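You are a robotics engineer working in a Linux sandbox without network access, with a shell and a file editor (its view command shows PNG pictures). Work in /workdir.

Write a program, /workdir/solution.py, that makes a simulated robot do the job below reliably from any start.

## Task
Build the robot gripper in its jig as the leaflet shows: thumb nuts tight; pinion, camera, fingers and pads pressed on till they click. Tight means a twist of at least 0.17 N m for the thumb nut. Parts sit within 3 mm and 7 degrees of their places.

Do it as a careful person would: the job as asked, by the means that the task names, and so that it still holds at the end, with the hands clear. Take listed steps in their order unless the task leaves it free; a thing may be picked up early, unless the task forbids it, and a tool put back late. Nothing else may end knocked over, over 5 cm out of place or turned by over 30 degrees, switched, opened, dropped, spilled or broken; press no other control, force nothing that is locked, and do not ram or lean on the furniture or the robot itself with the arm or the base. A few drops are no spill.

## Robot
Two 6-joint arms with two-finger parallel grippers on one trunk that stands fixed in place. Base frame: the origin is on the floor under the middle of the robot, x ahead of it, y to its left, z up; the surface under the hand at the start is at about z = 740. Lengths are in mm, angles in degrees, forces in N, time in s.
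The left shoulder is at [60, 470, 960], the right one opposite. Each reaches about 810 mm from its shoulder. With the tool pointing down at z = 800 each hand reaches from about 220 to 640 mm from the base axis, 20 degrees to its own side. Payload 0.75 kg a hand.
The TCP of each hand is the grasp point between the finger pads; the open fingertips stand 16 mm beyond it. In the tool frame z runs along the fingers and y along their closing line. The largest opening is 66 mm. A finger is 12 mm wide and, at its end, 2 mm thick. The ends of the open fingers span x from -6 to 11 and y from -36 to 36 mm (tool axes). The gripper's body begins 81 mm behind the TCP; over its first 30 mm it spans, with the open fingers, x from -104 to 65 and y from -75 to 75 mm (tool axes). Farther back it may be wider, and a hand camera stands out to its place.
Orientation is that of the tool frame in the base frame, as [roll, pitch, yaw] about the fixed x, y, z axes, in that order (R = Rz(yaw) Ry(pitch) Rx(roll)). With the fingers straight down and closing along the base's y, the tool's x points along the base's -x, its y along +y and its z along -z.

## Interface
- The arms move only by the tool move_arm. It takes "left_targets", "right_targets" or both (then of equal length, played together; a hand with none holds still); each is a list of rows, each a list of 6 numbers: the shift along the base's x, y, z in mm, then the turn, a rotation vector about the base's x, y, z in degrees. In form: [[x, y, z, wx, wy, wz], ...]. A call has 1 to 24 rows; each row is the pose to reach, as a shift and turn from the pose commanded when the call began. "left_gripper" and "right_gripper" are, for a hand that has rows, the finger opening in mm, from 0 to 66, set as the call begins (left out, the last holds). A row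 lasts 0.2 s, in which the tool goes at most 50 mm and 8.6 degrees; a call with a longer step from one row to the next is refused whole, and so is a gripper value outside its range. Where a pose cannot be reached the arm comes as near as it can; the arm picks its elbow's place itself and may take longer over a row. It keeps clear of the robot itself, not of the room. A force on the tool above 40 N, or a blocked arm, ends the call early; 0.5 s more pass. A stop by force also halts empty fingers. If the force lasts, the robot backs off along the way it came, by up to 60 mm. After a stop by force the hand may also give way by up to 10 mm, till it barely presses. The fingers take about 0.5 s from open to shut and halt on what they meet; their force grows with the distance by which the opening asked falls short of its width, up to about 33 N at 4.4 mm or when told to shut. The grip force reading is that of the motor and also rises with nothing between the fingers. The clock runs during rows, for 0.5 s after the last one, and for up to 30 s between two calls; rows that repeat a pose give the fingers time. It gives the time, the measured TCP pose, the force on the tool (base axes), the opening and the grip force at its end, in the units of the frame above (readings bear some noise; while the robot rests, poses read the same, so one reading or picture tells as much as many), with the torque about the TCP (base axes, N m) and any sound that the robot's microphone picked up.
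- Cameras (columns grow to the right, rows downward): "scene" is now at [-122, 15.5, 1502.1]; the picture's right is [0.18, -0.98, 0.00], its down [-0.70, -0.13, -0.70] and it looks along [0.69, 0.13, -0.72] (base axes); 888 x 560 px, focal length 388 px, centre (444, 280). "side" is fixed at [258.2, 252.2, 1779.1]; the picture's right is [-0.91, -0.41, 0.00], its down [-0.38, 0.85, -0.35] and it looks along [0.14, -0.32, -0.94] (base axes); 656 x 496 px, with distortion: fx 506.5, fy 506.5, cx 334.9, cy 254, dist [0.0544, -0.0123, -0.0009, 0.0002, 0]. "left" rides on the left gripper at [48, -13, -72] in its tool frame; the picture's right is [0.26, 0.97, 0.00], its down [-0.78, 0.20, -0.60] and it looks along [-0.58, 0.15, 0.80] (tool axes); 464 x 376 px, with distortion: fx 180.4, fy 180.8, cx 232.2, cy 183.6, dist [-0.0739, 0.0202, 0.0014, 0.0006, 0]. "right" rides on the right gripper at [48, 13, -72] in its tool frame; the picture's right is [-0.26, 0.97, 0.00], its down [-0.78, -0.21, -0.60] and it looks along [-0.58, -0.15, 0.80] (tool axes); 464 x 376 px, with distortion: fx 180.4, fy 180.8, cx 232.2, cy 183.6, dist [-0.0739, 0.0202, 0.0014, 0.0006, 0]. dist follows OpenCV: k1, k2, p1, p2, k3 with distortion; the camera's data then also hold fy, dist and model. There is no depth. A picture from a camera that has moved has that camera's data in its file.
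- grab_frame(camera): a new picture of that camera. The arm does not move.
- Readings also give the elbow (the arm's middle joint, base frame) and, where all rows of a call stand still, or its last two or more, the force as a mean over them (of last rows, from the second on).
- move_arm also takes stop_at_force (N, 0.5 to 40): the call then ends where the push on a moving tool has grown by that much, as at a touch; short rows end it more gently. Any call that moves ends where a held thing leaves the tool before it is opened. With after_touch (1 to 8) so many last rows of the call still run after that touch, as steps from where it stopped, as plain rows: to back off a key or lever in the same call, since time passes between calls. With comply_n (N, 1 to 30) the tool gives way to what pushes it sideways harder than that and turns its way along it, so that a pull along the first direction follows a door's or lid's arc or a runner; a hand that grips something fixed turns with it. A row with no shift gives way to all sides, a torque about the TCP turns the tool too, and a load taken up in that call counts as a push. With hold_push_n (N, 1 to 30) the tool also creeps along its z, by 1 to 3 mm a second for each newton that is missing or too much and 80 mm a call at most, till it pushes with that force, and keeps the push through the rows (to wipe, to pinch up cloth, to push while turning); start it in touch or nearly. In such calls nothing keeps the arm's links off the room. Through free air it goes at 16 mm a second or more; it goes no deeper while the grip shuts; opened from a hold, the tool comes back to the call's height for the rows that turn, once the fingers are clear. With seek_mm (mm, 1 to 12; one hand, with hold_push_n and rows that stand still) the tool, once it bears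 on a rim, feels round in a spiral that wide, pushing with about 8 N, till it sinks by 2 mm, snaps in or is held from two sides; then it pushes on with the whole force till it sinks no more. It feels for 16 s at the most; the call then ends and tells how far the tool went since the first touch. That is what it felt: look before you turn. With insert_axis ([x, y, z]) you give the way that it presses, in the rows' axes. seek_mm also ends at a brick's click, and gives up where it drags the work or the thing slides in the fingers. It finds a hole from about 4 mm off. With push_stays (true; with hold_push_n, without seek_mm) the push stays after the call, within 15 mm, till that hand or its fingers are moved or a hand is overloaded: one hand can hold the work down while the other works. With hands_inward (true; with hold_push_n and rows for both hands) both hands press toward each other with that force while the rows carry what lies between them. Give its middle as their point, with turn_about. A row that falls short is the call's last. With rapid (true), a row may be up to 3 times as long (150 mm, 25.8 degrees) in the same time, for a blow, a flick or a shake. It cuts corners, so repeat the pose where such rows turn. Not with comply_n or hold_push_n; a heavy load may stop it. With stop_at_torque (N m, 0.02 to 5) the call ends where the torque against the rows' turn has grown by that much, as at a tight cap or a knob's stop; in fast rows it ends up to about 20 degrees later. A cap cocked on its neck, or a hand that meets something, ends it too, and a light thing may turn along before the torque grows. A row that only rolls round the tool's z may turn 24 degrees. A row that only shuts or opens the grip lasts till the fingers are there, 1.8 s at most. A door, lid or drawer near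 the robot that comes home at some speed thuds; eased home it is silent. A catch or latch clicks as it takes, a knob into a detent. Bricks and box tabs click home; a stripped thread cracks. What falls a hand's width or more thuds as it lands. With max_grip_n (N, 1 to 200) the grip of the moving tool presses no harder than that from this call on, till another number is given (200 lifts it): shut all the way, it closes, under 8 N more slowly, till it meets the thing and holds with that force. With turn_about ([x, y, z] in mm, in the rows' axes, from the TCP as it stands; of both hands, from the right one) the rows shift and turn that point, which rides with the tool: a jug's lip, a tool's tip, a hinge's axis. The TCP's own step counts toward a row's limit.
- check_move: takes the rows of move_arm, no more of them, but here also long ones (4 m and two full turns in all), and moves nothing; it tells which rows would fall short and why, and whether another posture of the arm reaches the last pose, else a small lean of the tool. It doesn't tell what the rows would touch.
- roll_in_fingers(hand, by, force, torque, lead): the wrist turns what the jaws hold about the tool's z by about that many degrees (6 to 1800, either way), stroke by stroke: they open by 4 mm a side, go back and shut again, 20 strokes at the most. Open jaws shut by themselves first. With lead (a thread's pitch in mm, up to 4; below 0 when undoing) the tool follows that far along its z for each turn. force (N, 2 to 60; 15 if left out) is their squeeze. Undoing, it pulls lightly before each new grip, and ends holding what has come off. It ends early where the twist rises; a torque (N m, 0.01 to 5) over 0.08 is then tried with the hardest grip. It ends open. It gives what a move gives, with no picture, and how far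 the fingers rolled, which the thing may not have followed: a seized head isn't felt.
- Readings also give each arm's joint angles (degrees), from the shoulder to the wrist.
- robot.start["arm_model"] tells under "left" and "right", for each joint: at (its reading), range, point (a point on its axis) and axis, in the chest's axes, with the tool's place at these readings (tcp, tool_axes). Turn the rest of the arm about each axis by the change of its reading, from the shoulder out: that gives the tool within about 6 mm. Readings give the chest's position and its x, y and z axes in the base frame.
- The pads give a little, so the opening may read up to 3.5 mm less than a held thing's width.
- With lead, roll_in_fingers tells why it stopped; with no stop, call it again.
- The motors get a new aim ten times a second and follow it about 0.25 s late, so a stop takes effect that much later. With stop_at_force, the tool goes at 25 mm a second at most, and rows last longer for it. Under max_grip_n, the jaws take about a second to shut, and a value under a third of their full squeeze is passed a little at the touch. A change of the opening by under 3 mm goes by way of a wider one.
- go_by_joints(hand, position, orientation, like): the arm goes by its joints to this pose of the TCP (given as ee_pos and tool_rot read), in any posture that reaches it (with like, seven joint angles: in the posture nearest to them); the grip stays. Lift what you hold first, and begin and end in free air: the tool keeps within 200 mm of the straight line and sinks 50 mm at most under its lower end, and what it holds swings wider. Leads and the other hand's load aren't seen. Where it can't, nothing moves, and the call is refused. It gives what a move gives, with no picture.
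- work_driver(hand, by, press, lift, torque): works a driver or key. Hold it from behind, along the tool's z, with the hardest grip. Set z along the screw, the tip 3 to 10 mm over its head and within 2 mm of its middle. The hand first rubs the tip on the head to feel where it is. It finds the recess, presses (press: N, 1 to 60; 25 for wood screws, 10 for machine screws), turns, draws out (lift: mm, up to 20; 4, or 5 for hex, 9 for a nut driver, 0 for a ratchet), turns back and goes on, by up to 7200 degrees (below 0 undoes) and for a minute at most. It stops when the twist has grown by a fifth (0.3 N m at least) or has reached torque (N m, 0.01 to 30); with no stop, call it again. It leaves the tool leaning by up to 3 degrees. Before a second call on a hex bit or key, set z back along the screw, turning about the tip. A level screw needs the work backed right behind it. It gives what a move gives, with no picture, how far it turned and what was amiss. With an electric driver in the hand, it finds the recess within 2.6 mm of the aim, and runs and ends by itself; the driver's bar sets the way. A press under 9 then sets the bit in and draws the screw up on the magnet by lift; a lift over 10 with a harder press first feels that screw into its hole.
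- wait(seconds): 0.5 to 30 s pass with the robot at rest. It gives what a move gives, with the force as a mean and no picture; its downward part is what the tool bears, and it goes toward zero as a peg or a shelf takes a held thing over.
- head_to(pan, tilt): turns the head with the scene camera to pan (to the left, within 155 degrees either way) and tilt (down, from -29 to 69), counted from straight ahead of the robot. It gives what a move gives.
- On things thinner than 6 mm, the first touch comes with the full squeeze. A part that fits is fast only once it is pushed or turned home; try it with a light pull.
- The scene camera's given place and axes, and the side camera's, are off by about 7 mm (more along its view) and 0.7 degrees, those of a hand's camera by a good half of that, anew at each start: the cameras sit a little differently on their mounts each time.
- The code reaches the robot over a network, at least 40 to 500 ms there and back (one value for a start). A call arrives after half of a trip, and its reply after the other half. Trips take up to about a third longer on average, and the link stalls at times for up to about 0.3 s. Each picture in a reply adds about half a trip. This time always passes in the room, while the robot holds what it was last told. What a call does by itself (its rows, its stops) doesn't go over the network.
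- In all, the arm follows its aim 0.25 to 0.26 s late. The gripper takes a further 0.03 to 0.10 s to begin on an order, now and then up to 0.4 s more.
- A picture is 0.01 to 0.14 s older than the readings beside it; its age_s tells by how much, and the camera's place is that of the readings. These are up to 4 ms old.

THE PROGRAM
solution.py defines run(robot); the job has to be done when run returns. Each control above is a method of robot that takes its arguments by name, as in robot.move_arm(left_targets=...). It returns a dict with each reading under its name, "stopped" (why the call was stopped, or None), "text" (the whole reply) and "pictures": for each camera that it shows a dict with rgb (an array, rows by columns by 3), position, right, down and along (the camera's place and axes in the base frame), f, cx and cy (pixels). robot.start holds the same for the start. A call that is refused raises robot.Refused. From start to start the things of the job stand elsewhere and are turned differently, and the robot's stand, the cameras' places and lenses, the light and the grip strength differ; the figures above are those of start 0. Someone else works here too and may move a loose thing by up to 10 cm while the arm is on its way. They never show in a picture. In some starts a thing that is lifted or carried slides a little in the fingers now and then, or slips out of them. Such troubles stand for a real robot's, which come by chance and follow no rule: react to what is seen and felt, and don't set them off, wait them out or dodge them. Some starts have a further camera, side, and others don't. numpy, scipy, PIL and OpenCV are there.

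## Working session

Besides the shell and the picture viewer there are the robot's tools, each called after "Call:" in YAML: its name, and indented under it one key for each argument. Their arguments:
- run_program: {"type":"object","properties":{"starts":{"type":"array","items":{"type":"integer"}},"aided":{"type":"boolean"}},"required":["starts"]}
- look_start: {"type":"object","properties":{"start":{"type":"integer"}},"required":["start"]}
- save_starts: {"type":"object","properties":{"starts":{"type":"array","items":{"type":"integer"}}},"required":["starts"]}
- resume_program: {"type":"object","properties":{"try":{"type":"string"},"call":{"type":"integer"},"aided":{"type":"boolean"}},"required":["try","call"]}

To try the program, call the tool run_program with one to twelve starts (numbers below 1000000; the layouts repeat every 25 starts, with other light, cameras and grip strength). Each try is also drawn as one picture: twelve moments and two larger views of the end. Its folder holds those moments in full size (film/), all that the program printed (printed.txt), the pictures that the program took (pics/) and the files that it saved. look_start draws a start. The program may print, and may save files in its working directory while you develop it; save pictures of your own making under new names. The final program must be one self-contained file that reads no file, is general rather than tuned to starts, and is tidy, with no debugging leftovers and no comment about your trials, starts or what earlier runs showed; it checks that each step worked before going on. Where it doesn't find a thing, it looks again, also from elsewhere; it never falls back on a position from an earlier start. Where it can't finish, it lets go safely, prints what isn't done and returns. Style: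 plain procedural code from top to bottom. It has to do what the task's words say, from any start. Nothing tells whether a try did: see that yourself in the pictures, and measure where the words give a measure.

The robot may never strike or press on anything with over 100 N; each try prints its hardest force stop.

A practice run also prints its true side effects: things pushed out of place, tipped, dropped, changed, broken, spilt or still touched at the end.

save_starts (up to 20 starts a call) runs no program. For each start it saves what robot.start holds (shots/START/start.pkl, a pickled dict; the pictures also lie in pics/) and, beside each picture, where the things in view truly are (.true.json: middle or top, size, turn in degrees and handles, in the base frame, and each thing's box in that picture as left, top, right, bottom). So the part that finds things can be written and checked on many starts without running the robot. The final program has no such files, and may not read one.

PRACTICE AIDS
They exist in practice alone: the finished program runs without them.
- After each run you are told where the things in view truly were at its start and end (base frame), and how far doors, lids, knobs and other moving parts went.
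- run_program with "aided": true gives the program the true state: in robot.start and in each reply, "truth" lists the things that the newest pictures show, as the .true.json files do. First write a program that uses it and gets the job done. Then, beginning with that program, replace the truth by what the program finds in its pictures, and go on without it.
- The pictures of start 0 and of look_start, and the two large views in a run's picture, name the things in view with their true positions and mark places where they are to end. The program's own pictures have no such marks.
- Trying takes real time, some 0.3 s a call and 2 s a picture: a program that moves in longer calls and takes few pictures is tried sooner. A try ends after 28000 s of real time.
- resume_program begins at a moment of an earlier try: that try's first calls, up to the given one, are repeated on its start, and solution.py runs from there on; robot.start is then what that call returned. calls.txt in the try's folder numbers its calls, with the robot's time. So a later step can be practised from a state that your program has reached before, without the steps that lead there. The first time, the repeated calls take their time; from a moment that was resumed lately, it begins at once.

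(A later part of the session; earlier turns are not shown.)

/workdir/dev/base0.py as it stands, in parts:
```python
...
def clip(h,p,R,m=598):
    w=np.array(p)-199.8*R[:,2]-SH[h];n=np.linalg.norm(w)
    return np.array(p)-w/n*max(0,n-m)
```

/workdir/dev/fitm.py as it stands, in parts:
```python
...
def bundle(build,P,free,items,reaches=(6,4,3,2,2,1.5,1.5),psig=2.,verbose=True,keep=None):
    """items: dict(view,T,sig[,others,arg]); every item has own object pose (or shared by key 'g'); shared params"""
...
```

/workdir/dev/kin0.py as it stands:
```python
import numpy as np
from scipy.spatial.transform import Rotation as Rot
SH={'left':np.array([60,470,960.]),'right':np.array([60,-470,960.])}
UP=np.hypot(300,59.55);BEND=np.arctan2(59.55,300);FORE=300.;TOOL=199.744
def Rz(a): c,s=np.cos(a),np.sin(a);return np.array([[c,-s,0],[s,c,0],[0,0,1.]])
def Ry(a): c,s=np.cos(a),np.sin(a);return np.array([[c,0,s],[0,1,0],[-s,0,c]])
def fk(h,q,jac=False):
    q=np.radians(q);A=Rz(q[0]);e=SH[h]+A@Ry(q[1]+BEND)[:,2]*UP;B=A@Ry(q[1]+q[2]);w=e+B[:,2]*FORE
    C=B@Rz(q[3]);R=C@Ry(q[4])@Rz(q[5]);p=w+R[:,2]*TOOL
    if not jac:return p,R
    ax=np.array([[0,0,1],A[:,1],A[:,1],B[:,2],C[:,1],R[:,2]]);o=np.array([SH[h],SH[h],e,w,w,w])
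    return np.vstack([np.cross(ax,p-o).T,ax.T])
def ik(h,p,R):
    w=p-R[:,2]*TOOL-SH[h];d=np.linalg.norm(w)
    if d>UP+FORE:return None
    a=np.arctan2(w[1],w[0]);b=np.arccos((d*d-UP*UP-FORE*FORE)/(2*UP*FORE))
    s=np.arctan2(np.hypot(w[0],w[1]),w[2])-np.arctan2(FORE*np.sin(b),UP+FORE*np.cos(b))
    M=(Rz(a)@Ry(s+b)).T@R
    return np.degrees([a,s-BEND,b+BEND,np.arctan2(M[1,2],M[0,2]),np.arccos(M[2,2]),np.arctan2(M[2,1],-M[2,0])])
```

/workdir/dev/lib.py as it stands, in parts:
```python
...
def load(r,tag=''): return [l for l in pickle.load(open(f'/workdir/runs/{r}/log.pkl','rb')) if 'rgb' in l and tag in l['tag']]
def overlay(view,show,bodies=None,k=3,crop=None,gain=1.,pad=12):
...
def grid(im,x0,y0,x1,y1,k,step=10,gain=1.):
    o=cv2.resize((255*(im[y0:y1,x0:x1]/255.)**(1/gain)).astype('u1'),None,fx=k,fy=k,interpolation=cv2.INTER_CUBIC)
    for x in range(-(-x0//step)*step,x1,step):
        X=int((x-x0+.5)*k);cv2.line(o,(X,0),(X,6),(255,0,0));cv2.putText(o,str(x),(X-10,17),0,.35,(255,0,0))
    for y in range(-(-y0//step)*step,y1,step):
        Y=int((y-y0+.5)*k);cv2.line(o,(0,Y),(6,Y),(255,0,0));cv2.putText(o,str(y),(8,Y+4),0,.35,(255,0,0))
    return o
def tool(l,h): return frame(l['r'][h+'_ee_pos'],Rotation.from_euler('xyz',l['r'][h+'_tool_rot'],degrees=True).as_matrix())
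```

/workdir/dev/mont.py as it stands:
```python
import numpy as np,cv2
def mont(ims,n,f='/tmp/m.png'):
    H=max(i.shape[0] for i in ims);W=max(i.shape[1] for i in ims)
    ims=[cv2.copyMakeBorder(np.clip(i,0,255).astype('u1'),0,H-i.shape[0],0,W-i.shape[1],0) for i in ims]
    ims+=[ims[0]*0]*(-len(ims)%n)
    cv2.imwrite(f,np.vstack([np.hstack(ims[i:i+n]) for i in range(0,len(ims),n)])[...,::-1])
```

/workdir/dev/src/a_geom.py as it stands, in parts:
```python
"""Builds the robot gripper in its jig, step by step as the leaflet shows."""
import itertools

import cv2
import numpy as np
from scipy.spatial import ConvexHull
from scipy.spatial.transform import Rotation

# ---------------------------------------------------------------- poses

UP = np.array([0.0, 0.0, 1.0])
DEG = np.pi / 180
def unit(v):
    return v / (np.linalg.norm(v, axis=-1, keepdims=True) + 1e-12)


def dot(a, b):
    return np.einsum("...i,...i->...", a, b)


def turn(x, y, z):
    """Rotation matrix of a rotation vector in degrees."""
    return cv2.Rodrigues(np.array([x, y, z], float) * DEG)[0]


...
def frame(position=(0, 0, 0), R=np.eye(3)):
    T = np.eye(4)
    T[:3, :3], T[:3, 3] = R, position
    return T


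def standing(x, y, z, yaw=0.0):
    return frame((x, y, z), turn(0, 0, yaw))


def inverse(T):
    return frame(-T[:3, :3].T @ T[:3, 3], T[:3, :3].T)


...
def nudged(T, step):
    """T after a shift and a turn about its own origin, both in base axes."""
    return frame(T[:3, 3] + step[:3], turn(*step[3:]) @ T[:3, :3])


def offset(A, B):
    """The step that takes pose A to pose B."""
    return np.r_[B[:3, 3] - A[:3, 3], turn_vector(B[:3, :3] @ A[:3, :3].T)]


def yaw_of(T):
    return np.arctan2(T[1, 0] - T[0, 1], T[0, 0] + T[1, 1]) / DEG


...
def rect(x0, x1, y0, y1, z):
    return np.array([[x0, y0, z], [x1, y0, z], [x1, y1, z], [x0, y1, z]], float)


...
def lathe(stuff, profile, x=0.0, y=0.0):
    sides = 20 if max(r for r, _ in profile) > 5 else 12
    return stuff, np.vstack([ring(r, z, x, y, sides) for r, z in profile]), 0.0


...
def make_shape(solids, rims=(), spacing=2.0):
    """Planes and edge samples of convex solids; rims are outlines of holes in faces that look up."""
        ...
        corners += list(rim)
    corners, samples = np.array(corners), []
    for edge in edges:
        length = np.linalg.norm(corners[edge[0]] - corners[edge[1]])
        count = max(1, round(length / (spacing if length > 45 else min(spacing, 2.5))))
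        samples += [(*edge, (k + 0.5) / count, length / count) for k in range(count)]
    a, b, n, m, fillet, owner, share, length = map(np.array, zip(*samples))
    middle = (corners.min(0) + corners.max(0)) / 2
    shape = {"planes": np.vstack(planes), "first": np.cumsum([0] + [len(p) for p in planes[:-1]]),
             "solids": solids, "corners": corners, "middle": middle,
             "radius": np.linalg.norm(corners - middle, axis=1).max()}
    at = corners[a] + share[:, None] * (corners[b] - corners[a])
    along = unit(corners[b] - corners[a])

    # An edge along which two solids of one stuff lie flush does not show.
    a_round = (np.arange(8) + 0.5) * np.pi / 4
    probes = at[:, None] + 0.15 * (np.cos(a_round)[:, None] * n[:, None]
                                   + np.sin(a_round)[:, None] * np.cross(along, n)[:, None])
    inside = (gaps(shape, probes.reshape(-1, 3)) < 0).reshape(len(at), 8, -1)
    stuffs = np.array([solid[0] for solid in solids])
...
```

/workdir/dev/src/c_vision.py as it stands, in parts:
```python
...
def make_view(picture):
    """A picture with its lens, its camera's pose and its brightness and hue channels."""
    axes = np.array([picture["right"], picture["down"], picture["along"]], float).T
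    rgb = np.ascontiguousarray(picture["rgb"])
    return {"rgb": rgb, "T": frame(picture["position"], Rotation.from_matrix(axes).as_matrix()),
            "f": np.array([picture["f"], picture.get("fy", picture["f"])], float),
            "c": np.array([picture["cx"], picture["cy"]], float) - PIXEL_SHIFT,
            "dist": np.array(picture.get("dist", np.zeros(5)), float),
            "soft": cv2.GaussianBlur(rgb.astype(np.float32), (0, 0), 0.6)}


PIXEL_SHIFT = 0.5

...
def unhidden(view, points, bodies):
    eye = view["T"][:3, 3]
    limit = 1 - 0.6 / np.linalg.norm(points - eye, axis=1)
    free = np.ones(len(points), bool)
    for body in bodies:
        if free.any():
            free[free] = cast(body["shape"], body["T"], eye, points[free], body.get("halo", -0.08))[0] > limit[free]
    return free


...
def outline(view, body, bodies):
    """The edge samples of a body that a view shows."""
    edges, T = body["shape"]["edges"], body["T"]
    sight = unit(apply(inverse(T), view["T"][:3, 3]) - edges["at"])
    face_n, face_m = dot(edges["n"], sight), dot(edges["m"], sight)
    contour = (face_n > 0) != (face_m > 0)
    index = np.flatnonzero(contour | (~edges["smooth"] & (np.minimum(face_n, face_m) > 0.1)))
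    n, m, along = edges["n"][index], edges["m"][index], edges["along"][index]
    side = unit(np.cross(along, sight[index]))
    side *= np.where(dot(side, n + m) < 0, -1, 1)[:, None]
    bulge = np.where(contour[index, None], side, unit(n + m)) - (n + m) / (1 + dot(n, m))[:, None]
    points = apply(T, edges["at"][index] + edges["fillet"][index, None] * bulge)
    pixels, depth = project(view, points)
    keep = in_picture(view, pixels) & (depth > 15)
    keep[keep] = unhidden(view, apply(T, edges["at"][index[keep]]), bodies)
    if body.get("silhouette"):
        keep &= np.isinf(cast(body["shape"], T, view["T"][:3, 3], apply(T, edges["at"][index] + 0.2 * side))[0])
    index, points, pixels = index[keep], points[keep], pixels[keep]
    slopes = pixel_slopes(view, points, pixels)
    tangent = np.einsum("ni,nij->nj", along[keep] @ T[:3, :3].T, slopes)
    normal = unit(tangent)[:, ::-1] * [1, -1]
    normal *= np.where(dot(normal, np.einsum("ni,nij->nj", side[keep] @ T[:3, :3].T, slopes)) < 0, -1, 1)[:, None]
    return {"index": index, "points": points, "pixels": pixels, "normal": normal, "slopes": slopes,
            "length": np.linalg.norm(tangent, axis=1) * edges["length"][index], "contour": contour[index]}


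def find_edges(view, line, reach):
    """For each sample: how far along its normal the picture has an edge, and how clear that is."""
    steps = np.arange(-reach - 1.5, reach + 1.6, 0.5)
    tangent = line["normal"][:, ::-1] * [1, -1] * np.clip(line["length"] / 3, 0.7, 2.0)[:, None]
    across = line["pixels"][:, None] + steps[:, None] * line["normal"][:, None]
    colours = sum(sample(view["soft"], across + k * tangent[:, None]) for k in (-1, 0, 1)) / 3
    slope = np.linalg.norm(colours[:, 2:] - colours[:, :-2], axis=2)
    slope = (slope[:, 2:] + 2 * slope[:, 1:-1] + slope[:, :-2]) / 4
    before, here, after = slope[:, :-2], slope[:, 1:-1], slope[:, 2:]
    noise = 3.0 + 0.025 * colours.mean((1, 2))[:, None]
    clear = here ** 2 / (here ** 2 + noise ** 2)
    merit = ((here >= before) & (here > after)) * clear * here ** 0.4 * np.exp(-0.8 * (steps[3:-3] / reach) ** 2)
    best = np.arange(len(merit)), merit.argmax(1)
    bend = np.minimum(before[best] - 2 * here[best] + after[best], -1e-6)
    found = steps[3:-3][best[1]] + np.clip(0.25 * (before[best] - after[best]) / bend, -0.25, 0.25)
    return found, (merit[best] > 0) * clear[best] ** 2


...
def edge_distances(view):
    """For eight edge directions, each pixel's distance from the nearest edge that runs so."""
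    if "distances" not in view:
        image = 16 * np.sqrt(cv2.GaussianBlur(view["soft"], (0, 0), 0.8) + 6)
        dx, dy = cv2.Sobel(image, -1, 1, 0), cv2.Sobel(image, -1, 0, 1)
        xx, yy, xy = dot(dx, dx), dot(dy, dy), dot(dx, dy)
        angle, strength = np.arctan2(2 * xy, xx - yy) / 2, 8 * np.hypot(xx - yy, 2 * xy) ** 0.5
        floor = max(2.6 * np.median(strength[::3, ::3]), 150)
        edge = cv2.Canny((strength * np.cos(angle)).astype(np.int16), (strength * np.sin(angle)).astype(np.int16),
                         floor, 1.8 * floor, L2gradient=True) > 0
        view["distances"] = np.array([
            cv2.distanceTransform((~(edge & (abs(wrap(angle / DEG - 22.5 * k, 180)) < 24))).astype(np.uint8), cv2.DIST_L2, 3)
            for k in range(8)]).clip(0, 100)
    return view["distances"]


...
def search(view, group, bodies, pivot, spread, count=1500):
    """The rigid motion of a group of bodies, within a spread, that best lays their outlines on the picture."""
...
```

View /tmp/m1.png

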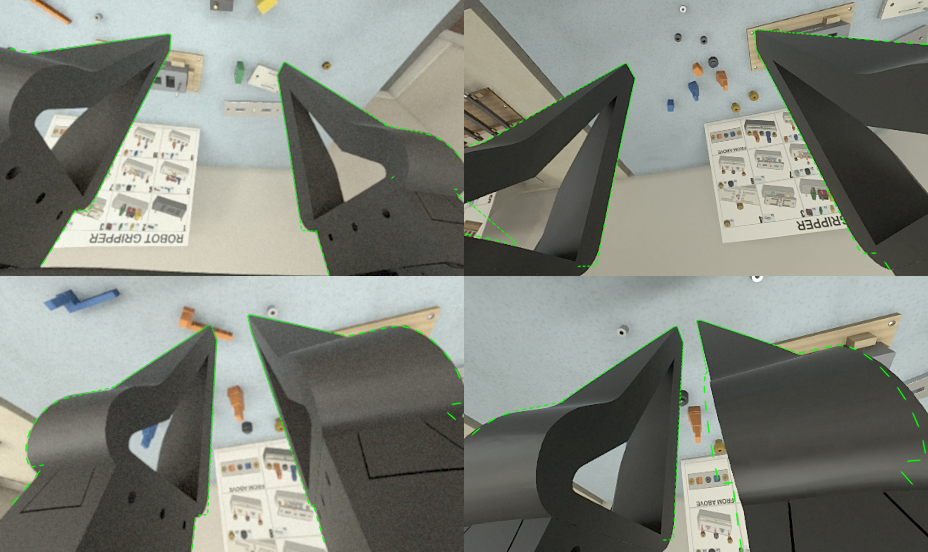

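```bash
cd /workdir/dev && cat > src/b_shapes.py <<'E'
def finger_solids(opening):
    blade = [(x, y, 15.8) for x in (8.25, -1.6) for y in (0.1, 2.0)]
    blade += [(-27.5, 7.3, -57), (20.6, 6.1, -45), (-27.5, 28.5, -57), (20.6, 28.5, -45)]
    knuckle = [(17.5 + 9.9 * np.sin(a), y, -50 + 9.9 * np.cos(a)) for a in np.arange(-10, 170, 15) * DEG for y in (6.3, 26.6)]
    root = [(x, y, z) for x in (-18.7, 20.7) for y in (7.7, 24.5) for z in (-57, -85)]
    return [("robot", (np.array(points) + [0, opening / 2, 0]) * [1, side, 1], 0.0)
            for side in (-1, 1) for points in (blade, knuckle, root)]


E
cat >> lib.py <<'E'
import functools
MOUNT=pickle.load(open('/workdir/dev/mounts.pkl','rb'))
@functools.cache
def fsh(op): return make_shape(finger_solids(op))
def hview(l,s):
    v=make_view(l);h=l['cam'];v['T']=tool(l,h)@MOUNT[s,h];return v,{'shape':fsh(round(l['r'][h+'_opening'])),'T':tool(l,h),'halo':.7}
E
cat > fit_jig.py <<'E'
from fitm import *
def build(P):
    globals().update(P)
    S=[box('wood',-bx,bx,-by,by,0,bz,bf),box('grey',-85,85,-hy,hy,bz,hz,0)]
    for s in(-1,1):
        S+=[lathe('steel',[(sr,hz),(sr,stz-ch),(sr-ch,stz)],s*stx),box('wood',s*ex0,s*ex1,-ey,ey,bz,kz,bf)]
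        for t in(-1,1):S.append(box('wood',s*k0,s*k1,t*ky0,t*ky1,bz,kz,bf))
    return S,[rect(cx0,cx1,-cy,cy,hz),rect(sx0,sx1,-sy,sy,hz),rect(ax0,ax1,-ay,ay,hz)]
P={'bx': 116.2, 'by': 55.4, 'bz': 6.2, 'hz': 42.7, 'cx0': 26.0, 'cx1': 41.3, 'cy': 19.8, 'sx0': -31.4, 'sx1': 9.7, 'sy': 10.3, 'ax0': -61.0, 'ax1': -43.0, 'ay': 16.7, 'stx': 72.6, 'stz': 86.6, 'k0': 47.8, 'k1': 76.8, 'ky0': 29.5, 'ky1': 41.6, 'kz': 20.8,'hy':29,'sr':3,'ch':1,'ex0':85.5,'ex1':97.5,'ey':20,'bf':0.}
items=[];JT={}
for s in(0,1,2,4):
    sh=make_shape(*build(P));L=load(f'005_start{s}','jig');T=None
    v,f=hview(L[5],s);best=0
    for y in(-70,-30,10,45):
        b={'shape':sh,'T':standing(557,y,735,-90)};M,sc=search(v,[b],[b,f],b['T'][:3,3],[15,15,6,2,2,4],3000)
        if sc>best:best,T=sc,M@b['T']
    print(s,best,T[:3,3],yaw_of(T));scs=[]
    for l in load(f'005_start{s}'):
        if l['tag']=='fing':continue
        v,f=hview(l,s);b={'shape':sh,'T':T}
        for sp in([10,10,8,2,2,2],[3,3,3,1,1,1]):M,sc=search(v,[b],[b,f],b['T'][:3,3],sp);b['T']=M@b['T']
        n=outline(v,b,[b,f])['length'].sum();scs.append((round(float(sc),2),int(n)))
        if sc>.5 and n>900:items.append(dict(view=v,T=b['T'],sig=[20,20,20,5,5,5],others=[f],s=s,r=l['r'],tag=l['tag']))
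    print(scs)
bundle(build,P,[k for k in P if k not in('bf',)],items,(4,3,3,2,2,1.5,1.5))
pickle.dump([(it['s'],it['r'],inverse(it['T'])@it['view']['T'],it['res'],it['tag']) for it in items],open('jigposes.pkl','wb'))
mont([overlay(it['view'],[it['body']],[it['body']]+it['others'],k=900,crop='auto') for it in [i for i in items if i['tag']=='jig'][5::13][:4]],2)
E
rm /tmp/m.png; time python3 fit_jig.py
```

```text
0 0.7716175017738247 [554.33 -73.29 734.83] -89.77999325421233
[(0.72, 2290), (0.69, 2341), (0.69, 2315), (0.69, 2246), (0.7, 2161), (0.7, 2162), (0.76, 2172), (0.73, 2234), (0.71, 2324), (0.72, 2345), (0.72, 2340), (0.71, 2329), (0.7, 2312), (0.7, 2327), (0.69, 2314), (0.71, 2316), (0.67, 2328), (0.68, 2317), (0.71, 2302), (0.69, 2310), (0.71, 2227), (0.66, 2013), (0.73, 2223), (0.67, 2562), (0.65, 2183), (0.75, 1896), (0.64, 2146), (0.66, 2357), (0.69, 1950), (0.69, 1948), (0.7, 1806), (0.67, 2065), (0.76, 1625), (0.71, 1546), (0.66, 2008)]
1 0.7558666737366969 [556.   -70.53 738.63] -89.59843198491318
[(0.77, 2364), (0.75, 2405), (0.72, 2399), (0.71, 2322), (0.71, 2214), (0.71, 2206), (0.69, 2220), (0.76, 2252), (0.74, 2359), (0.75, 2423), (0.7, 2422), (0.71, 2390), (0.71, 2336), (0.75, 2332), (0.76, 2352), (0.72, 2352), (0.77, 2394), (0.74, 2393), (0.74, 2351), (0.7, 2345), (0.73, 2268), (0.68, 2210), (0.74, 2297), (0.74, 2051), (0.67, 2377), (0.76, 1942), (0.68, 2058), (0.66, 2343), (0.78, 2005), (0.74, 1688), (0.77, 1771), (0.75, 2159), (0.75, 1578), (0.77, 1572), (0.72, 2016)]
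2 0.6871382916880553 [553.87 -54.51 743.17] -83.06200512254615
[(0.76, 2264), (0.74, 2231), (0.74, 2145), (0.71, 2067), (0.72, 2048), (0.72, 2025), (0.7, 2030), (0.69, 2063), (0.72, 2104), (0.73, 2160), (0.77, 2257), (0.75, 2288), (0.73, 2248), (0.74, 2256), (0.7, 2264), (0.75, 2279), (0.7, 2222), (0.72, 2145), (0.7, 2123), (0.69, 2122), (0.69, 2097), (0.66, 2203), (0.71, 2183), (0.68, 2186), (0.65, 2449), (0.77, 1921), (0.7, 2158), (0.64, 2267), (0.73, 1763), (0.7, 1700), (0.67, 1736), (0.65, 2091), (0.72, 1527), (0.72, 1501), (0.67, 2008)]
4 0.7314057770387723 [555.89 -65.2  738.87] -85.77248191219799
[(0.75, 2353), (0.73, 2333), (0.68, 2248), (0.71, 2180), (0.73, 2105), (0.72, 2118), (0.7, 2121), (0.71, 2162), (0.76, 2227), (0.73, 2286), (0.73, 2348), (0.72, 2340), (0.7, 2316), (0.74, 2295), (0.71, 2314), (0.73, 2338), (0.74, 2326), (0.71, 2273), (0.71, 2231), (0.75, 2213), (0.7, 2216), (0.71, 2163), (0.77, 2305), (0.7, 2487), (0.7, 2206), (0.75, 1917), (0.64, 2163), (0.65, 2514), (0.74, 1879), (0.76, 1902), (0.72, 1943), (0.69, 2066), (0.83, 1578), (0.77, 1664), (0.71, 2031)]
bx=115.28,by=55.43,bz=7.02,hz=43.14,cx0=26.39,cx1=41.84,cy=19.52,sx0=-30.78,sx1=10.71,sy=10.37,ax0=-59.82,ax1=-40.72,ay=16.50,stx=72.28,stz=86.63,k0=48.42,k1=76.29,ky0=29.61,ky1=41.64,kz=22.73,hy=29.01,sr=2.87,ch=0.29,ex0=86.42,ex1=97.83,ey=19.71 
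res [0.1  0.15 0.19 0.27] 140
real	0m36.708s
user	0m35.246s
sys	0m1.563s
```

View /tmp/m.png

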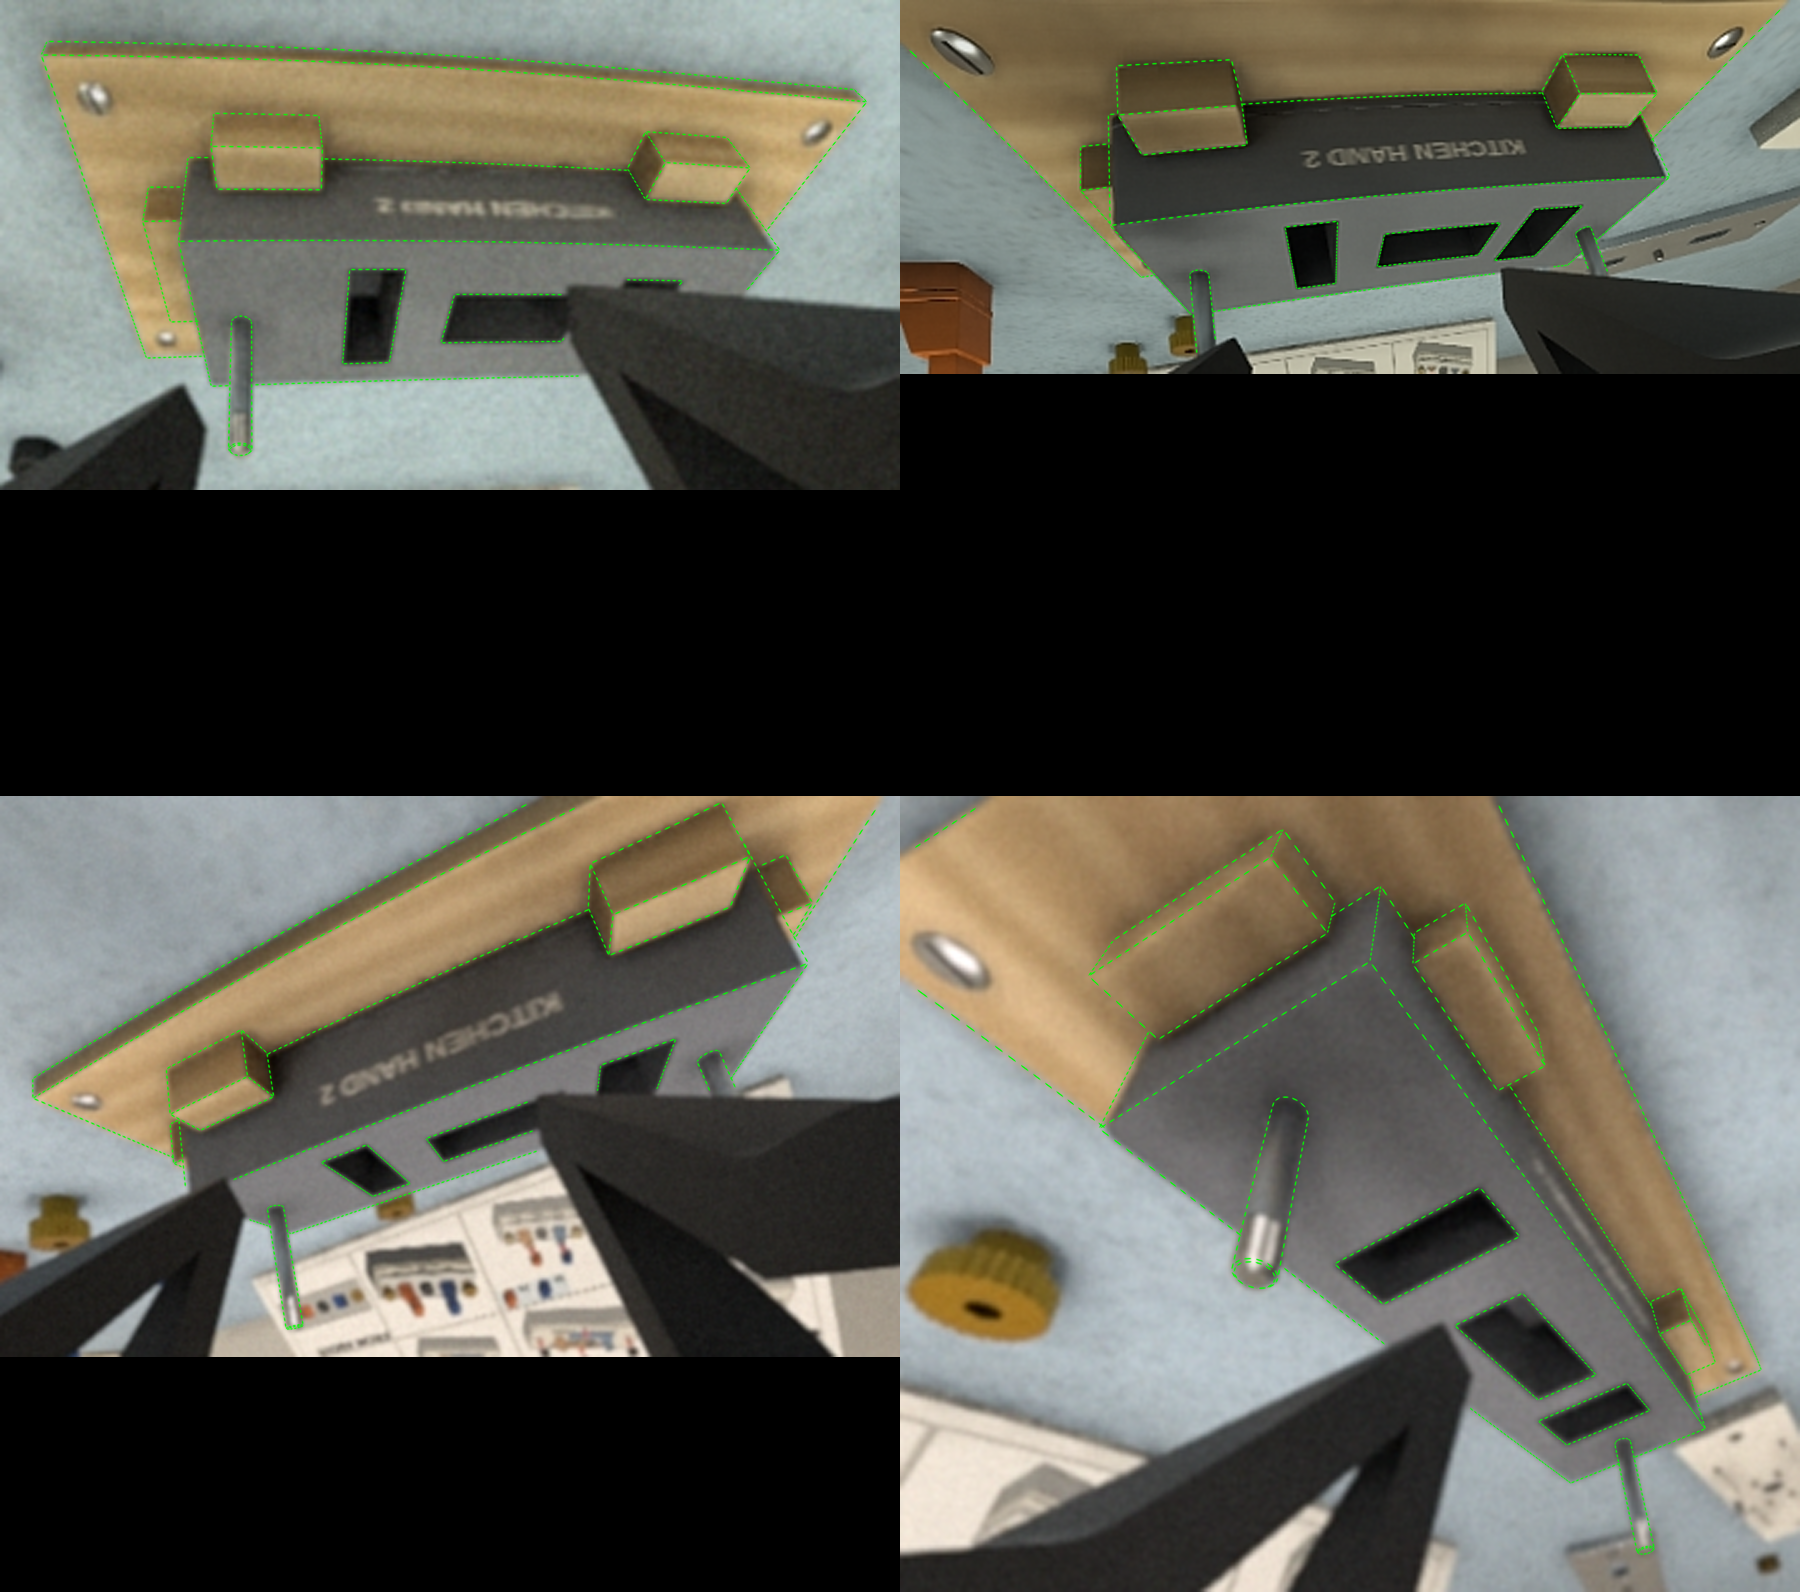

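```bash
cd /workdir/dev && cat > fit_arm.py <<'E'
from lib import *
import kin0
from scipy.optimize import least_squares
D=pickle.load(open('jigposes.pkl','rb'))
for s in(0,1,2,4):
    d=[x for x in D if x[0]==s];Q=[];G=[]
    for x in d:
        T=tool({'r':x[1]},'right');q=kin0.ik('right',T[:3,3],T[:3,:3]);qj=np.delete(x[1]['right_joint angles'],2);Q.append(qj)
    Q=np.array(Q)
    def f(x,full=False):
        J=standing(x[0],x[1],740,x[2]);r=[];E=[]
        for q,e in zip(Q,d):
            j=kin0.fk('right',q,True);g=-j[2]/np.array([1,600,400,200,200,1])
            T=frame(*kin0.fk('right',q+x[3:9]+x[15:21]*g));o=offset(T@nudged(MOUNT[s,'right'],x[9:15]),J@e[2]);r.append(o);E.append(np.linalg.solve(j*np.array([DEG]*3+[1]*3)[:,None],offset(T,J@e[2]@inverse(nudged(MOUNT[s,'right'],x[9:15])))))
        if full:return np.array(r),np.array(E)
        return np.r_[(np.array(r)/[1,1,1,.3,.3,.3]).ravel(),x[3:9]/3,x[9:15]/[1,1,1,.4,.4,.4],x[15:]/fl]
    for fl in(.001,2):
        o=least_squares(f,np.r_[555,-70,-90,np.zeros(18)]);r,E=f(o.x,True);print(s,o.x[:3],o.x[3:9],o.x[9:15],o.x[15:],'\n   res',r.std(0),'joint',E.std(0))
    if s==1:print(np.c_[Q,E].round(1))
E
python3 fit_arm.py
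```

```text
0 [559.93 -67.83 -90.25] [-0.   -0.57  1.19 -0.65 -2.75  1.77] [-0.15  0.46 -0.73  0.01  0.11 -0.03] [ 0.  0. -0.  0. -0.  0.] 
   res [0.22 0.25 0.43 0.08 0.1  0.06] joint [0.04 0.04 0.11 0.76 0.17 0.77]
0 [559.8  -68.05 -90.3 ] [-0.   -1.24  1.2  -0.65 -2.69  1.81] [-0.02  0.48 -0.71  0.04  0.13 -0.03] [ 0.    0.66  0.05  0.06 -0.21  0.  ] 
   res [0.23 0.26 0.4  0.06 0.09 0.06] joint [0.04 0.04 0.11 0.77 0.15 0.79]
1 [556.27 -58.3  -89.73] [ 0.    0.42 -0.99  2.19 -0.49 -0.09] [-0.21  0.43  0.7  -0.14  0.04 -0.06] [ 0.  0. -0.  0. -0.  0.] 
   res [0.4  0.38 0.56 0.07 0.12 0.07] joint [0.06 0.05 0.14 0.26 0.18 0.28]
1 [556.17 -58.44 -89.76] [ 0.    0.31 -1.17  2.2  -0.45 -0.08] [-0.15  0.44  0.71 -0.12  0.05 -0.06] [-0.    0.08  0.24  0.05 -0.16  0.  ] 
   res [0.41 0.4  0.55 0.06 0.1  0.07] joint [0.06 0.05 0.14 0.26 0.17 0.28]
[[ 42.1  32.7  94.9  -0.7  13.8   0.7   0.1   0.    0.   -0.   -0.1   0.1]
 [ 42.4  33.   94.7   0.2  14.    1.3   0.    0.    0.   -0.2  -0.    0.2]
 [ 42.7  33.3  94.3   0.7  14.6   2.4  -0.   -0.    0.    0.1  -0.   -0. ]
 [ 43.   33.5  94.2   1.8  15.    2.9  -0.    0.    0.1   0.2  -0.   -0.2]
 [ 43.2  33.8  94.1   2.9  15.4   3.3   0.    0.    0.    0.1  -0.   -0.1]
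 [ 43.2  33.8  94.    2.9  15.4   3.3   0.    0.    0.1   0.1   0.   -0.1]
 [ 43.2  33.9  94.    2.9  15.4   3.3   0.   -0.1   0.1   0.2  -0.   -0.2]
 [ 43.2  33.9  93.8   1.5  15.8   3.4   0.   -0.    0.    0.2  -0.1  -0.2]
 [ 43.   33.9  93.8   0.5  15.    3.    0.   -0.   -0.    0.1  -0.1  -0.1]
 [ 42.7  33.9  93.8  -0.5  14.7   2.2   0.   -0.    0.1   0.1  -0.1  -0. ]
 [ 42.4  33.9  94.1  -0.4  13.7   0.9   0.   -0.1   0.1   0.1  -0.   -0.1]
 [ 42.1  33.8  94.3  -1.5  13.3   0.2  -0.    0.   -0.    0.1  -0.   -0.1]
 [ 41.8  33.8  94.7  -1.8  12.6  -1.2  -0.   -0.    0.    0.1  -0.1  -0.2]
 [ 41.8  33.8  94.7  -1.8  12.6  -1.2  -0.   -0.1   0.1   0.2  -0.1  -0.2]
 [ 41.8  33.7  94.7  -1.8  12.6  -1.2  -0.   -0.    0.1   0.1  -0.2  -0.1]
 [ 41.9  33.7  94.8  -2.7  12.7   1.2   0.   -0.    0.    0.1  -0.1  -0.1]
 [ 42.1  33.7  94.8  -0.5  13.4   0.4   0.   -0.    0.    0.3  -0.1  -0.2]
 [ 42.4  33.7  94.5   0.5  14.2   1.1   0.1  -0.1   0.2  -0.1  -0.2   0.1]
 [ 42.7  33.7  94.4   0.7  14.6   2.2   0.   -0.    0.1   0.2  -0.   -0.2]
 [ 42.7  33.7  94.4   0.7  14.6   2.2   0.   -0.    0.    0.1  -0.   -0.2]
 [ 49.9  41.   82.  -55.9  40.5  88.4  -0.    0.   -0.3   0.5   0.4  -0.4]
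 [ 55.   44.   80.5 -57.2  43.1  93.7  -0.    0.   -0.3   0.5   0.2  -0.5]
 [ 44.5  39.7  72.9 -21.6  53.9  55.   -0.2   0.   -0.2   0.3   0.4  -0.4]
 [ 45.4  37.5  90.2 -56.6  21.6  73.4  -0.   -0.   -0.1   0.5   0.   -0.5]
 [ 50.7  38.8  90.4 -63.1  23.6  84.   -0.   -0.   -0.2   0.6   0.1  -0.6]
 [ 41.6  36.4  78.6 -12.5  45.3  28.7  -0.1   0.1  -0.3   0.3   0.4  -0.3]
 [ 38.   34.8  93.3  33.6   9.2 -38.3  -0.    0.1   0.    0.9  -0.2  -1.1]
 [ 43.4  36.7  94.4  16.9   4.7 -18.1  -0.    0.   -0.    1.1  -0.1  -1.2]
 [ 37.6  35.5  79.7   4.5  42.9  -9.9  -0.2   0.1  -0.2   0.2   0.2  -0.2]
 [ 31.2  38.4  86.1  57.7  31.3 -83.4   0.    0.1   0.1   0.1  -0.1  -0. ]
 [ 36.1  39.5  89.   63.4  26.4 -86.6   0.    0.   -0.1  -0.   -0.1   0. ]
 [ 33.6  38.2  75.4  19.1  50.2 -46.2  -0.    0.    0.1   0.1  -0.2  -0.2]
 [ 27.5  45.1  74.   52.7  51.7 -93.2   0.    0.1   0.1   0.3  -0.2  -0.2]
 [ 32.1  45.1  77.7  56.3  46.3 -95.    0.    0.1  -0.1   0.   -0.    0.1]
 [ 31.5  42.9  67.2  24.4  61.4 -68.3  -0.   -0.1   0.2   0.1  -0.3  -0.2]]
2 [543.09 -55.79 -89.6 ] [ 0.    0.34 -0.88  3.01  2.92  5.51] [ 0.29  0.86 -0.42 -0.28  0.16  0.02] [ 0. -0. -0.  0. -0.  0.] 
   res [0.38 0.52 0.64 0.15 0.12 0.13] joint [0.05 0.06 0.16 0.99 0.25 0.97]
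2 [542.72 -56.13 -89.61] [ 0.    0.22 -0.36  3.02  2.91  5.51] [ 0.39  0.85 -0.37 -0.28  0.12  0.02] [ 0.    0.04 -0.48  0.09  0.01  0.  ] 
   res [0.41 0.52 0.63 0.15 0.11 0.13] joint [0.05 0.05 0.16 0.99 0.25 0.97]
4 [550.7  -57.33 -89.2 ] [-0.   -0.27  0.43  2.43 -0.88  3.06] [ 0.07  0.17 -0.13 -0.08  0.05  0.03] [ 0. -0. -0.  0. -0.  0.] 
   res [0.29 0.22 0.37 0.07 0.12 0.06] joint [0.04 0.05 0.11 0.24 0.14 0.23]
4 [550.4  -57.66 -89.24] [ 0.   -0.18  0.5   2.44 -0.83  3.08] [ 0.23  0.18 -0.13 -0.06  0.05  0.04] [-0.   -0.15  0.02  0.08 -0.2   0.  ] 
   res [0.31 0.22 0.38 0.06 0.1  0.06] joint [0.04 0.04 0.1  0.22 0.12 0.21]
```

```bash
cd /workdir/dev
python3 - <<'E'
import re
for f in ('src/a_geom.py','src/c_vision.py','lib.py','fitm.py'):
    s=open(f).read()
    for _ in range(2):
        s=re.sub(r'''\b(shape|view|body|line|edges|sh|e|v)\[["'](\w+)["']\]''',r'\1.\2',s)
    if f=='src/a_geom.py':
        s=s.replace('import itertools\n','import functools\nimport itertools\nfrom types import SimpleNamespace as Record\n')
        a=s.index('    shape = {"planes"');b=s.index('    at = corners[a]')
        s=s[:a]+'''    shape = Record(solids=solids, planes=np.vstack(planes), first=np.cumsum([0] + [len(p) for p in planes[:-1]]),
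                   corners=corners, middle=middle, radius=np.linalg.norm(corners - middle, axis=1).max())
'''+s[b:]
        s=s.replace('shape.edges = {key: value[keep] for key, value in fields.items()}','shape.edges = Record(**{key: value[keep] for key, value in fields.items()})')
    if f=='src/c_vision.py':
        a=s.index('    return {"rgb"');b=s.index('PIXEL_SHIFT = ')
        s=s[:a]+'''    return Record(rgb=rgb, soft=cv2.GaussianBlur(rgb.astype(np.float32), (0, 0), 0.6), distances=None,
                  T=frame(picture["position"], Rotation.from_matrix(axes).as_matrix()),
                  f=np.array([picture["f"], picture.get("fy", picture["f"])], float),
                  c=np.array([picture["cx"], picture["cy"]], float) - PIXEL_SHIFT,
                  dist=np.array(picture.get("dist", np.zeros(5)), float))


'''+s[b:]
        a=s.index('    return {"index"');b=s.index('def find_edges')
        s=s[:a]+'''    return Record(index=index, points=points, pixels=pixels, normal=normal, slopes=slopes,
                  length=np.linalg.norm(tangent, axis=1) * edges.length[index], contour=contour[index])


'''+s[b:]
        s=s.replace('if "distances" not in view:','if view.distances is None:').replace('body.get("silhouette")','body.kind == "hand"').replace('body.get("halo", -0.08)','body.halo')
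    open(f,'w').write(s)
E
cat > /tmp/t.py <<'E'
import pickle,numpy as np
R=[pickle.load(open(f'/workdir/shots/{s}/start.pkl','rb')) for s in range(25)]
print(R[0].keys())
for k in('chest position','chest axes','left_ee_pos','right_ee_pos','head pan, tilt'):a=np.array([r[k] for r in R]);print(k,a.min(0).ravel(),a.max(0).ravel())
lay=pickle.load(open('layouts.pkl','rb'))
for k,v in lay.items():a=np.array([t['centre']+[t['yaw']]+t['foot_top_z'] for s,t in v]);print(k,v[0][1]['size'],a.min(0),a.max(0))
print({(c,r['pictures'][c]['f'],r['pictures'][c]['cx']) for r in R for c in ('left','right')})
E
python3 /tmp/t.py
```

```text
dict_keys(['stopped', 'text', 'time_s', 'left_ee_pos', 'left_tool_rot', 'left_force', 'left_ft_torque', 'left_opening', 'left_grasp_force', 'left_joint angles', 'left_elbow', 'right_ee_pos', 'right_tool_rot', 'right_force', 'right_ft_torque', 'right_opening', 'right_grasp_force', 'right_joint angles', 'right_elbow', 'chest position', 'chest axes', 'head pan, tilt', 'pictures', 'arm_model'])
chest position [-2.000e-01 -1.000e-01  9.597e+02] [2.000e-01 2.000e-01 9.601e+02]
chest axes [ 1.e+00  0.e+00  0.e+00 -4.e-04  1.e+00  0.e+00  0.e+00  0.e+00  1.e+00] [1.e+00 4.e-04 0.e+00 0.e+00 1.e+00 0.e+00 0.e+00 0.e+00 1.e+00]
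left_ee_pos [265.3  43.1 968.3] [ 399.2  140.8 1085.3]
right_ee_pos [ 300.7 -734.3  959.2] [ 426.  -124.9 1094.9]
head pan, tilt [-13.7  38.1] [16.1 60.3]
servo motor [40.0, 20.0, 55.0] [ 340.   20.  767. -127.  740.  795.] [459. 253. 767. -56. 740. 795.]
motor controller [14.0, 38.0, 40.0] [ 311.  135.  760. -127.  740.  779.] [521. 343. 760. -59. 740. 779.]
battery pack [18.0, 32.0, 40.0] [ 309.  146.  760. -128.  740.  779.] [551. 432. 760. -54. 740. 779.]
guide deck [170.0, 58.0, 22.0] [ 512.  155.  751. -121.  740.  762.] [573. 351. 751. -78. 740. 762.]
slotted cover [170.0, 58.0, 16.0] [ 624.  160.  748. -129.  740.  756.] [701. 356. 748. -69. 740. 756.]
orange rack bar [70.0, 24.0, 34.0] [ 316. -244.  757. -125.  740.  773.] [459. -37. 757. -53. 740. 773.]
steel roller [12.0, 12.0, 11.0] [ 381. -302.  745. -117.  740.  751.] [641. -12. 745. -52. 740. 751.]
cover spacer [16.0, 16.0, 13.0] [ 383. -441.  746. -127.  740.  753.] [ 639. -129.  746.  -50.  740.  753.]
blue rack bar [70.0, 24.0, 34.0] [ 308. -382.  757. -122.  740.  773.] [ 473. -148.  757.  -63.  740.  773.]
brass pinion [17.0, 17.0, 11.0] [ 334.  216.  745. -129.  740.  751.] [590. 505. 745. -53. 740. 751.]
thumb nut [24.0, 24.0, 22.0] [ 456. -310.  751. -126.  740.  762.] [712. -21. 751. -56. 740. 762.]
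palm camera [24.0, 24.0, 19.0] [ 555. -267.  749. -121.  740.  759.] [692. -38. 749. -71. 740. 759.]
orange finger [22.0, 22.0, 60.0] [ 480. -385.  770. -127.  740.  800.] [ 620. -145.  770.  -57.  740.  800.]
{('left', 180.4, 232.2), ('right', 180.4, 232.2)}
```

```bash
cd /workdir/dev && cat > src/d_world.py <<'E'
# ---------------------------------------------------------------- the arms' geometry

SHOULDERS = {"left": np.array([60.0, 470.0, 960.0]), "right": np.array([60.0, -470.0, 960.0])}
JOINT_SIGNS = {"left": np.array([-1, 1, 1, -1, 1, -1]), "right": np.ones(6)}
LINKS = np.array([305.85, 300.0, 199.74])
ELBOW_BEND = 11.227
JOINT_LOW = np.array([-170, -95, 27, -170, 7, -171])
JOINT_HIGH = np.array([170, 66, 172, 170, 120, 171])


def about(axis, degrees):
    """Rotation matrices about the x, y or z axis (0, 1, 2) for one angle or many."""
    angle = np.asarray(degrees, float) * DEG
    i, j = (axis + 1) % 3, (axis + 2) % 3
    R = np.zeros(angle.shape + (3, 3))
    R[..., axis, axis] = 1
    R[..., i, i] = R[..., j, j] = np.cos(angle)
    R[..., j, i], R[..., i, j] = np.sin(angle), -np.sin(angle)
    return R


def chain(hand, q, links=LINKS):
    """The tool's pose, the places of shoulder, elbow, wrist and TCP, and the six joint axes."""
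    waist = about(2, q[0])
    forearm = waist @ about(1, q[1] + q[2])
    rolled = forearm @ about(2, q[3])
    tool = rolled @ about(1, q[4]) @ about(2, q[5])
    ways = np.array([waist @ about(1, q[1] + ELBOW_BEND)[:, 2], forearm[:, 2], tool[:, 2]])
    places = np.cumsum(np.vstack([SHOULDERS[hand], ways * links[:, None]]), axis=0)
    return frame(places[3], tool), places, np.array([UP, waist[:, 1], waist[:, 1], ways[1], rolled[:, 1], ways[2]])


def solve_joints(hand, T, links=LINKS):
    """Joint angles for one tool pose or many; out of reach, the elbow comes out straight."""
    wrist = T[..., :3, 3] - T[..., :3, 2] * links[2] - SHOULDERS[hand]
    bend = np.arccos(np.clip((dot(wrist, wrist) - links[0] ** 2 - links[1] ** 2) / (2 * links[0] * links[1]), -1, 1))
    waist = np.arctan2(wrist[..., 1], wrist[..., 0]) / DEG
    upper = (np.arctan2(np.hypot(wrist[..., 0], wrist[..., 1]), wrist[..., 2])
             - np.arctan2(links[1] * np.sin(bend), links[0] + links[1] * np.cos(bend))) / DEG
    M = np.swapaxes(about(2, waist) @ about(1, upper + bend / DEG), -1, -2) @ T[..., :3, :3]
    return np.stack([waist, upper - ELBOW_BEND, bend / DEG + ELBOW_BEND, np.arctan2(M[..., 1, 2], M[..., 0, 2]) / DEG,
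                     np.arccos(np.clip(M[..., 2, 2], -1, 1)) / DEG, np.arctan2(M[..., 2, 1], -M[..., 2, 0]) / DEG], -1)


def weight_torques(hand, q):
    """Roughly the torque of the arm's own weight about each joint, in N m."""
    _, places, axes = chain(hand, q)
    lumps = places[:3] + np.diff(places, axis=0) * np.array([[0.7], [0.55], [0.45]])
    return np.array([np.array([8.0, 7.3, 7.0])[link:] @ np.cross(UP, lumps[link:] - places[link]) @ axis / 1000
                     for link, axis in zip((0, 0, 1, 2, 2, 2), axes)])


# ---------------------------------------------------------------- what is known of the world
#
# Every body hangs on a parent: the table, the housing, a tool. One Kalman filter holds how
# unsure each of these poses is, together with each arm's errors: six joint offsets, six
# flexes under its own weight and three link lengths.

PIVOT = np.array([500.0, 0.0, 780.0])
ARM_ERRORS = [1.2, 1.2, 1.2, 3, 3, 3.5, 0, 0.05, 0.08, 0.3, 0.3, 0, 1, 1, 0.7]
DRIFT = np.array([0.7, 0.7, 0.7, 0.2, 0.2, 0.2])
world = Record()


def new_slot(sigma):
    start = len(world.cov)
    world.cov = block_diag(world.cov, np.diag(np.square(sigma)))
    return slice(start, len(world.cov))


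def own_twists(T):
    """Turns a step in a pose's own axes into a shift and a turn about PIVOT."""
    twists = np.zeros((6, 6))
    x, y, z = (T[:3, 3] - PIVOT) * DEG
    twists[:3, :3] = twists[3:, 3:] = T[:3, :3]
    twists[:3, 3:] = np.array([[0, -z, y], [z, 0, -x], [-y, x, 0]]) @ T[:3, :3]
    return twists


def add_body(kind, parent, local, sigma):
    body = Record(kind=kind, parent=parent, local=local, slot=new_slot(sigma), halo=-0.08,
                  shape=shape_of(kind) if kind in MODELS else None, known=True, built=False)
    world.bodies.append(body)
    refresh()
    return body


def true_joints(arm, q, torques):
    return q + arm.errors[:6] + arm.errors[6:12] * torques


def refresh():
    """Works out each body's pose T, and J, how that pose moves with the filter's state."""
    for body in world.bodies:
        body.T = None
    for arm in world.arms:
        T, arm.places, axes = chain(arm.hand, true_joints(arm, arm.q, arm.torques), LINKS + arm.errors[12:])
        twists = np.c_[np.cross(arm.places[[0, 0, 1, 2, 2, 2]] - PIVOT, axes) * DEG, axes].T
        stretches = np.c_[unit(np.diff(arm.places, axis=0)), np.zeros((3, 3))].T
        arm.T, arm.J = T, np.zeros((6, len(world.cov)))
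        arm.J[:, arm.slot] = np.c_[twists, twists * arm.torques, stretches]
    for body in world.bodies:
        work_out(body)


def work_out(body):
    if body.T is not None:
        return
    if body.parent is None:
        body.T, body.J = body.local, np.zeros((6, len(world.cov)))
    else:
        work_out(body.parent)
        body.T, body.J = body.parent.T @ body.local, body.parent.J.copy()
    body.J[:, body.slot] += own_twists(body.T)


def remember():
    return [body.local for body in world.bodies], [arm.errors for arm in world.arms]


def correct(memory, step):
    """Sets the state to a remembered one plus a step."""
    for body, local in zip(world.bodies, memory[0]):
        own = step[body.slot]
        body.local = local @ frame(own[:3], turn(*own[3:])) if own.any() else local
    for arm, errors in zip(world.arms, memory[1]):
        arm.errors = errors + step[arm.slot]
    refresh()


def measure(H, surprise, sigma):
    """Takes in that H times the state is off by so much."""
    gain = np.linalg.solve(H @ world.cov @ H.T + np.diag(np.square(sigma)), H @ world.cov).T
    world.cov = world.cov - gain @ (H @ world.cov)
    world.cov = (world.cov + world.cov.T) / 2
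    correct(remember(), gain @ surprise)


def loosen(body, sigma):
    world.cov[body.slot, body.slot] += np.diag(np.square(sigma))


def fade(body, kept):
    world.cov[body.slot] *= kept
    world.cov[:, body.slot] *= kept


def suppose(body, parent, T, sigma):
    """Forgets what was known of a body's pose and starts from a guess."""
    body.parent, body.local = parent, T if parent is None else inverse(parent.T) @ T
    fade(body, 0.0)
    loosen(body, sigma)
    refresh()


def hang(body, parent, sigma):
    """Lets a body ride on another parent from now on."""
    change = np.eye(len(world.cov))
    change[body.slot] = np.linalg.solve(own_twists(body.T), body.J - parent.J)
    world.cov = change @ world.cov @ change.T
    body.parent, body.local = parent, inverse(parent.T) @ body.T
    loosen(body, sigma)
    refresh()


def doubt(body, other):
    """Standard deviations of one body's pose against another's, in its own axes."""
    H = np.linalg.solve(own_twists(body.T), body.J - other.J)
    return np.sqrt(np.maximum(dot(H @ world.cov, H), 0))


def solid_bodies():
    return [body for body in world.bodies if body.shape is not None and body.known]


E
python3 - <<'E'
s=open('src/a_geom.py').read()
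s=s.replace('from scipy.spatial import ConvexHull','from scipy.linalg import block_diag\nfrom scipy.spatial import ConvexHull')
s=s.replace('from types import SimpleNamespace as Record\n','from types import SimpleNamespace\n')
s=s.replace('''
# ---------------------------------------------------------------- poses
''','''

class Record(SimpleNamespace):
    """Named fields; two records are equal only if they are the same one."""
    __eq__, __ne__, __hash__ = object.__eq__, object.__ne__, object.__hash__


class Trouble(Exception):
    """A step did not work."""


# ---------------------------------------------------------------- poses
''')
open('src/a_geom.py','w').write(s)
E
cat > /tmp/t.py <<'E'
import sys;sys.path.insert(0,'/workdir/dev')
from lib import *
L=load('010_start21','show');print(len(L));L2=load('010_start1','show')
mont([grid(l['rgb'],60,0,400,200,2.6,20,1.8) for l in (L2[8],L2[9],L2[7],L2[6])],2)
E
python3 /tmp/t.py
```

```text
6
```

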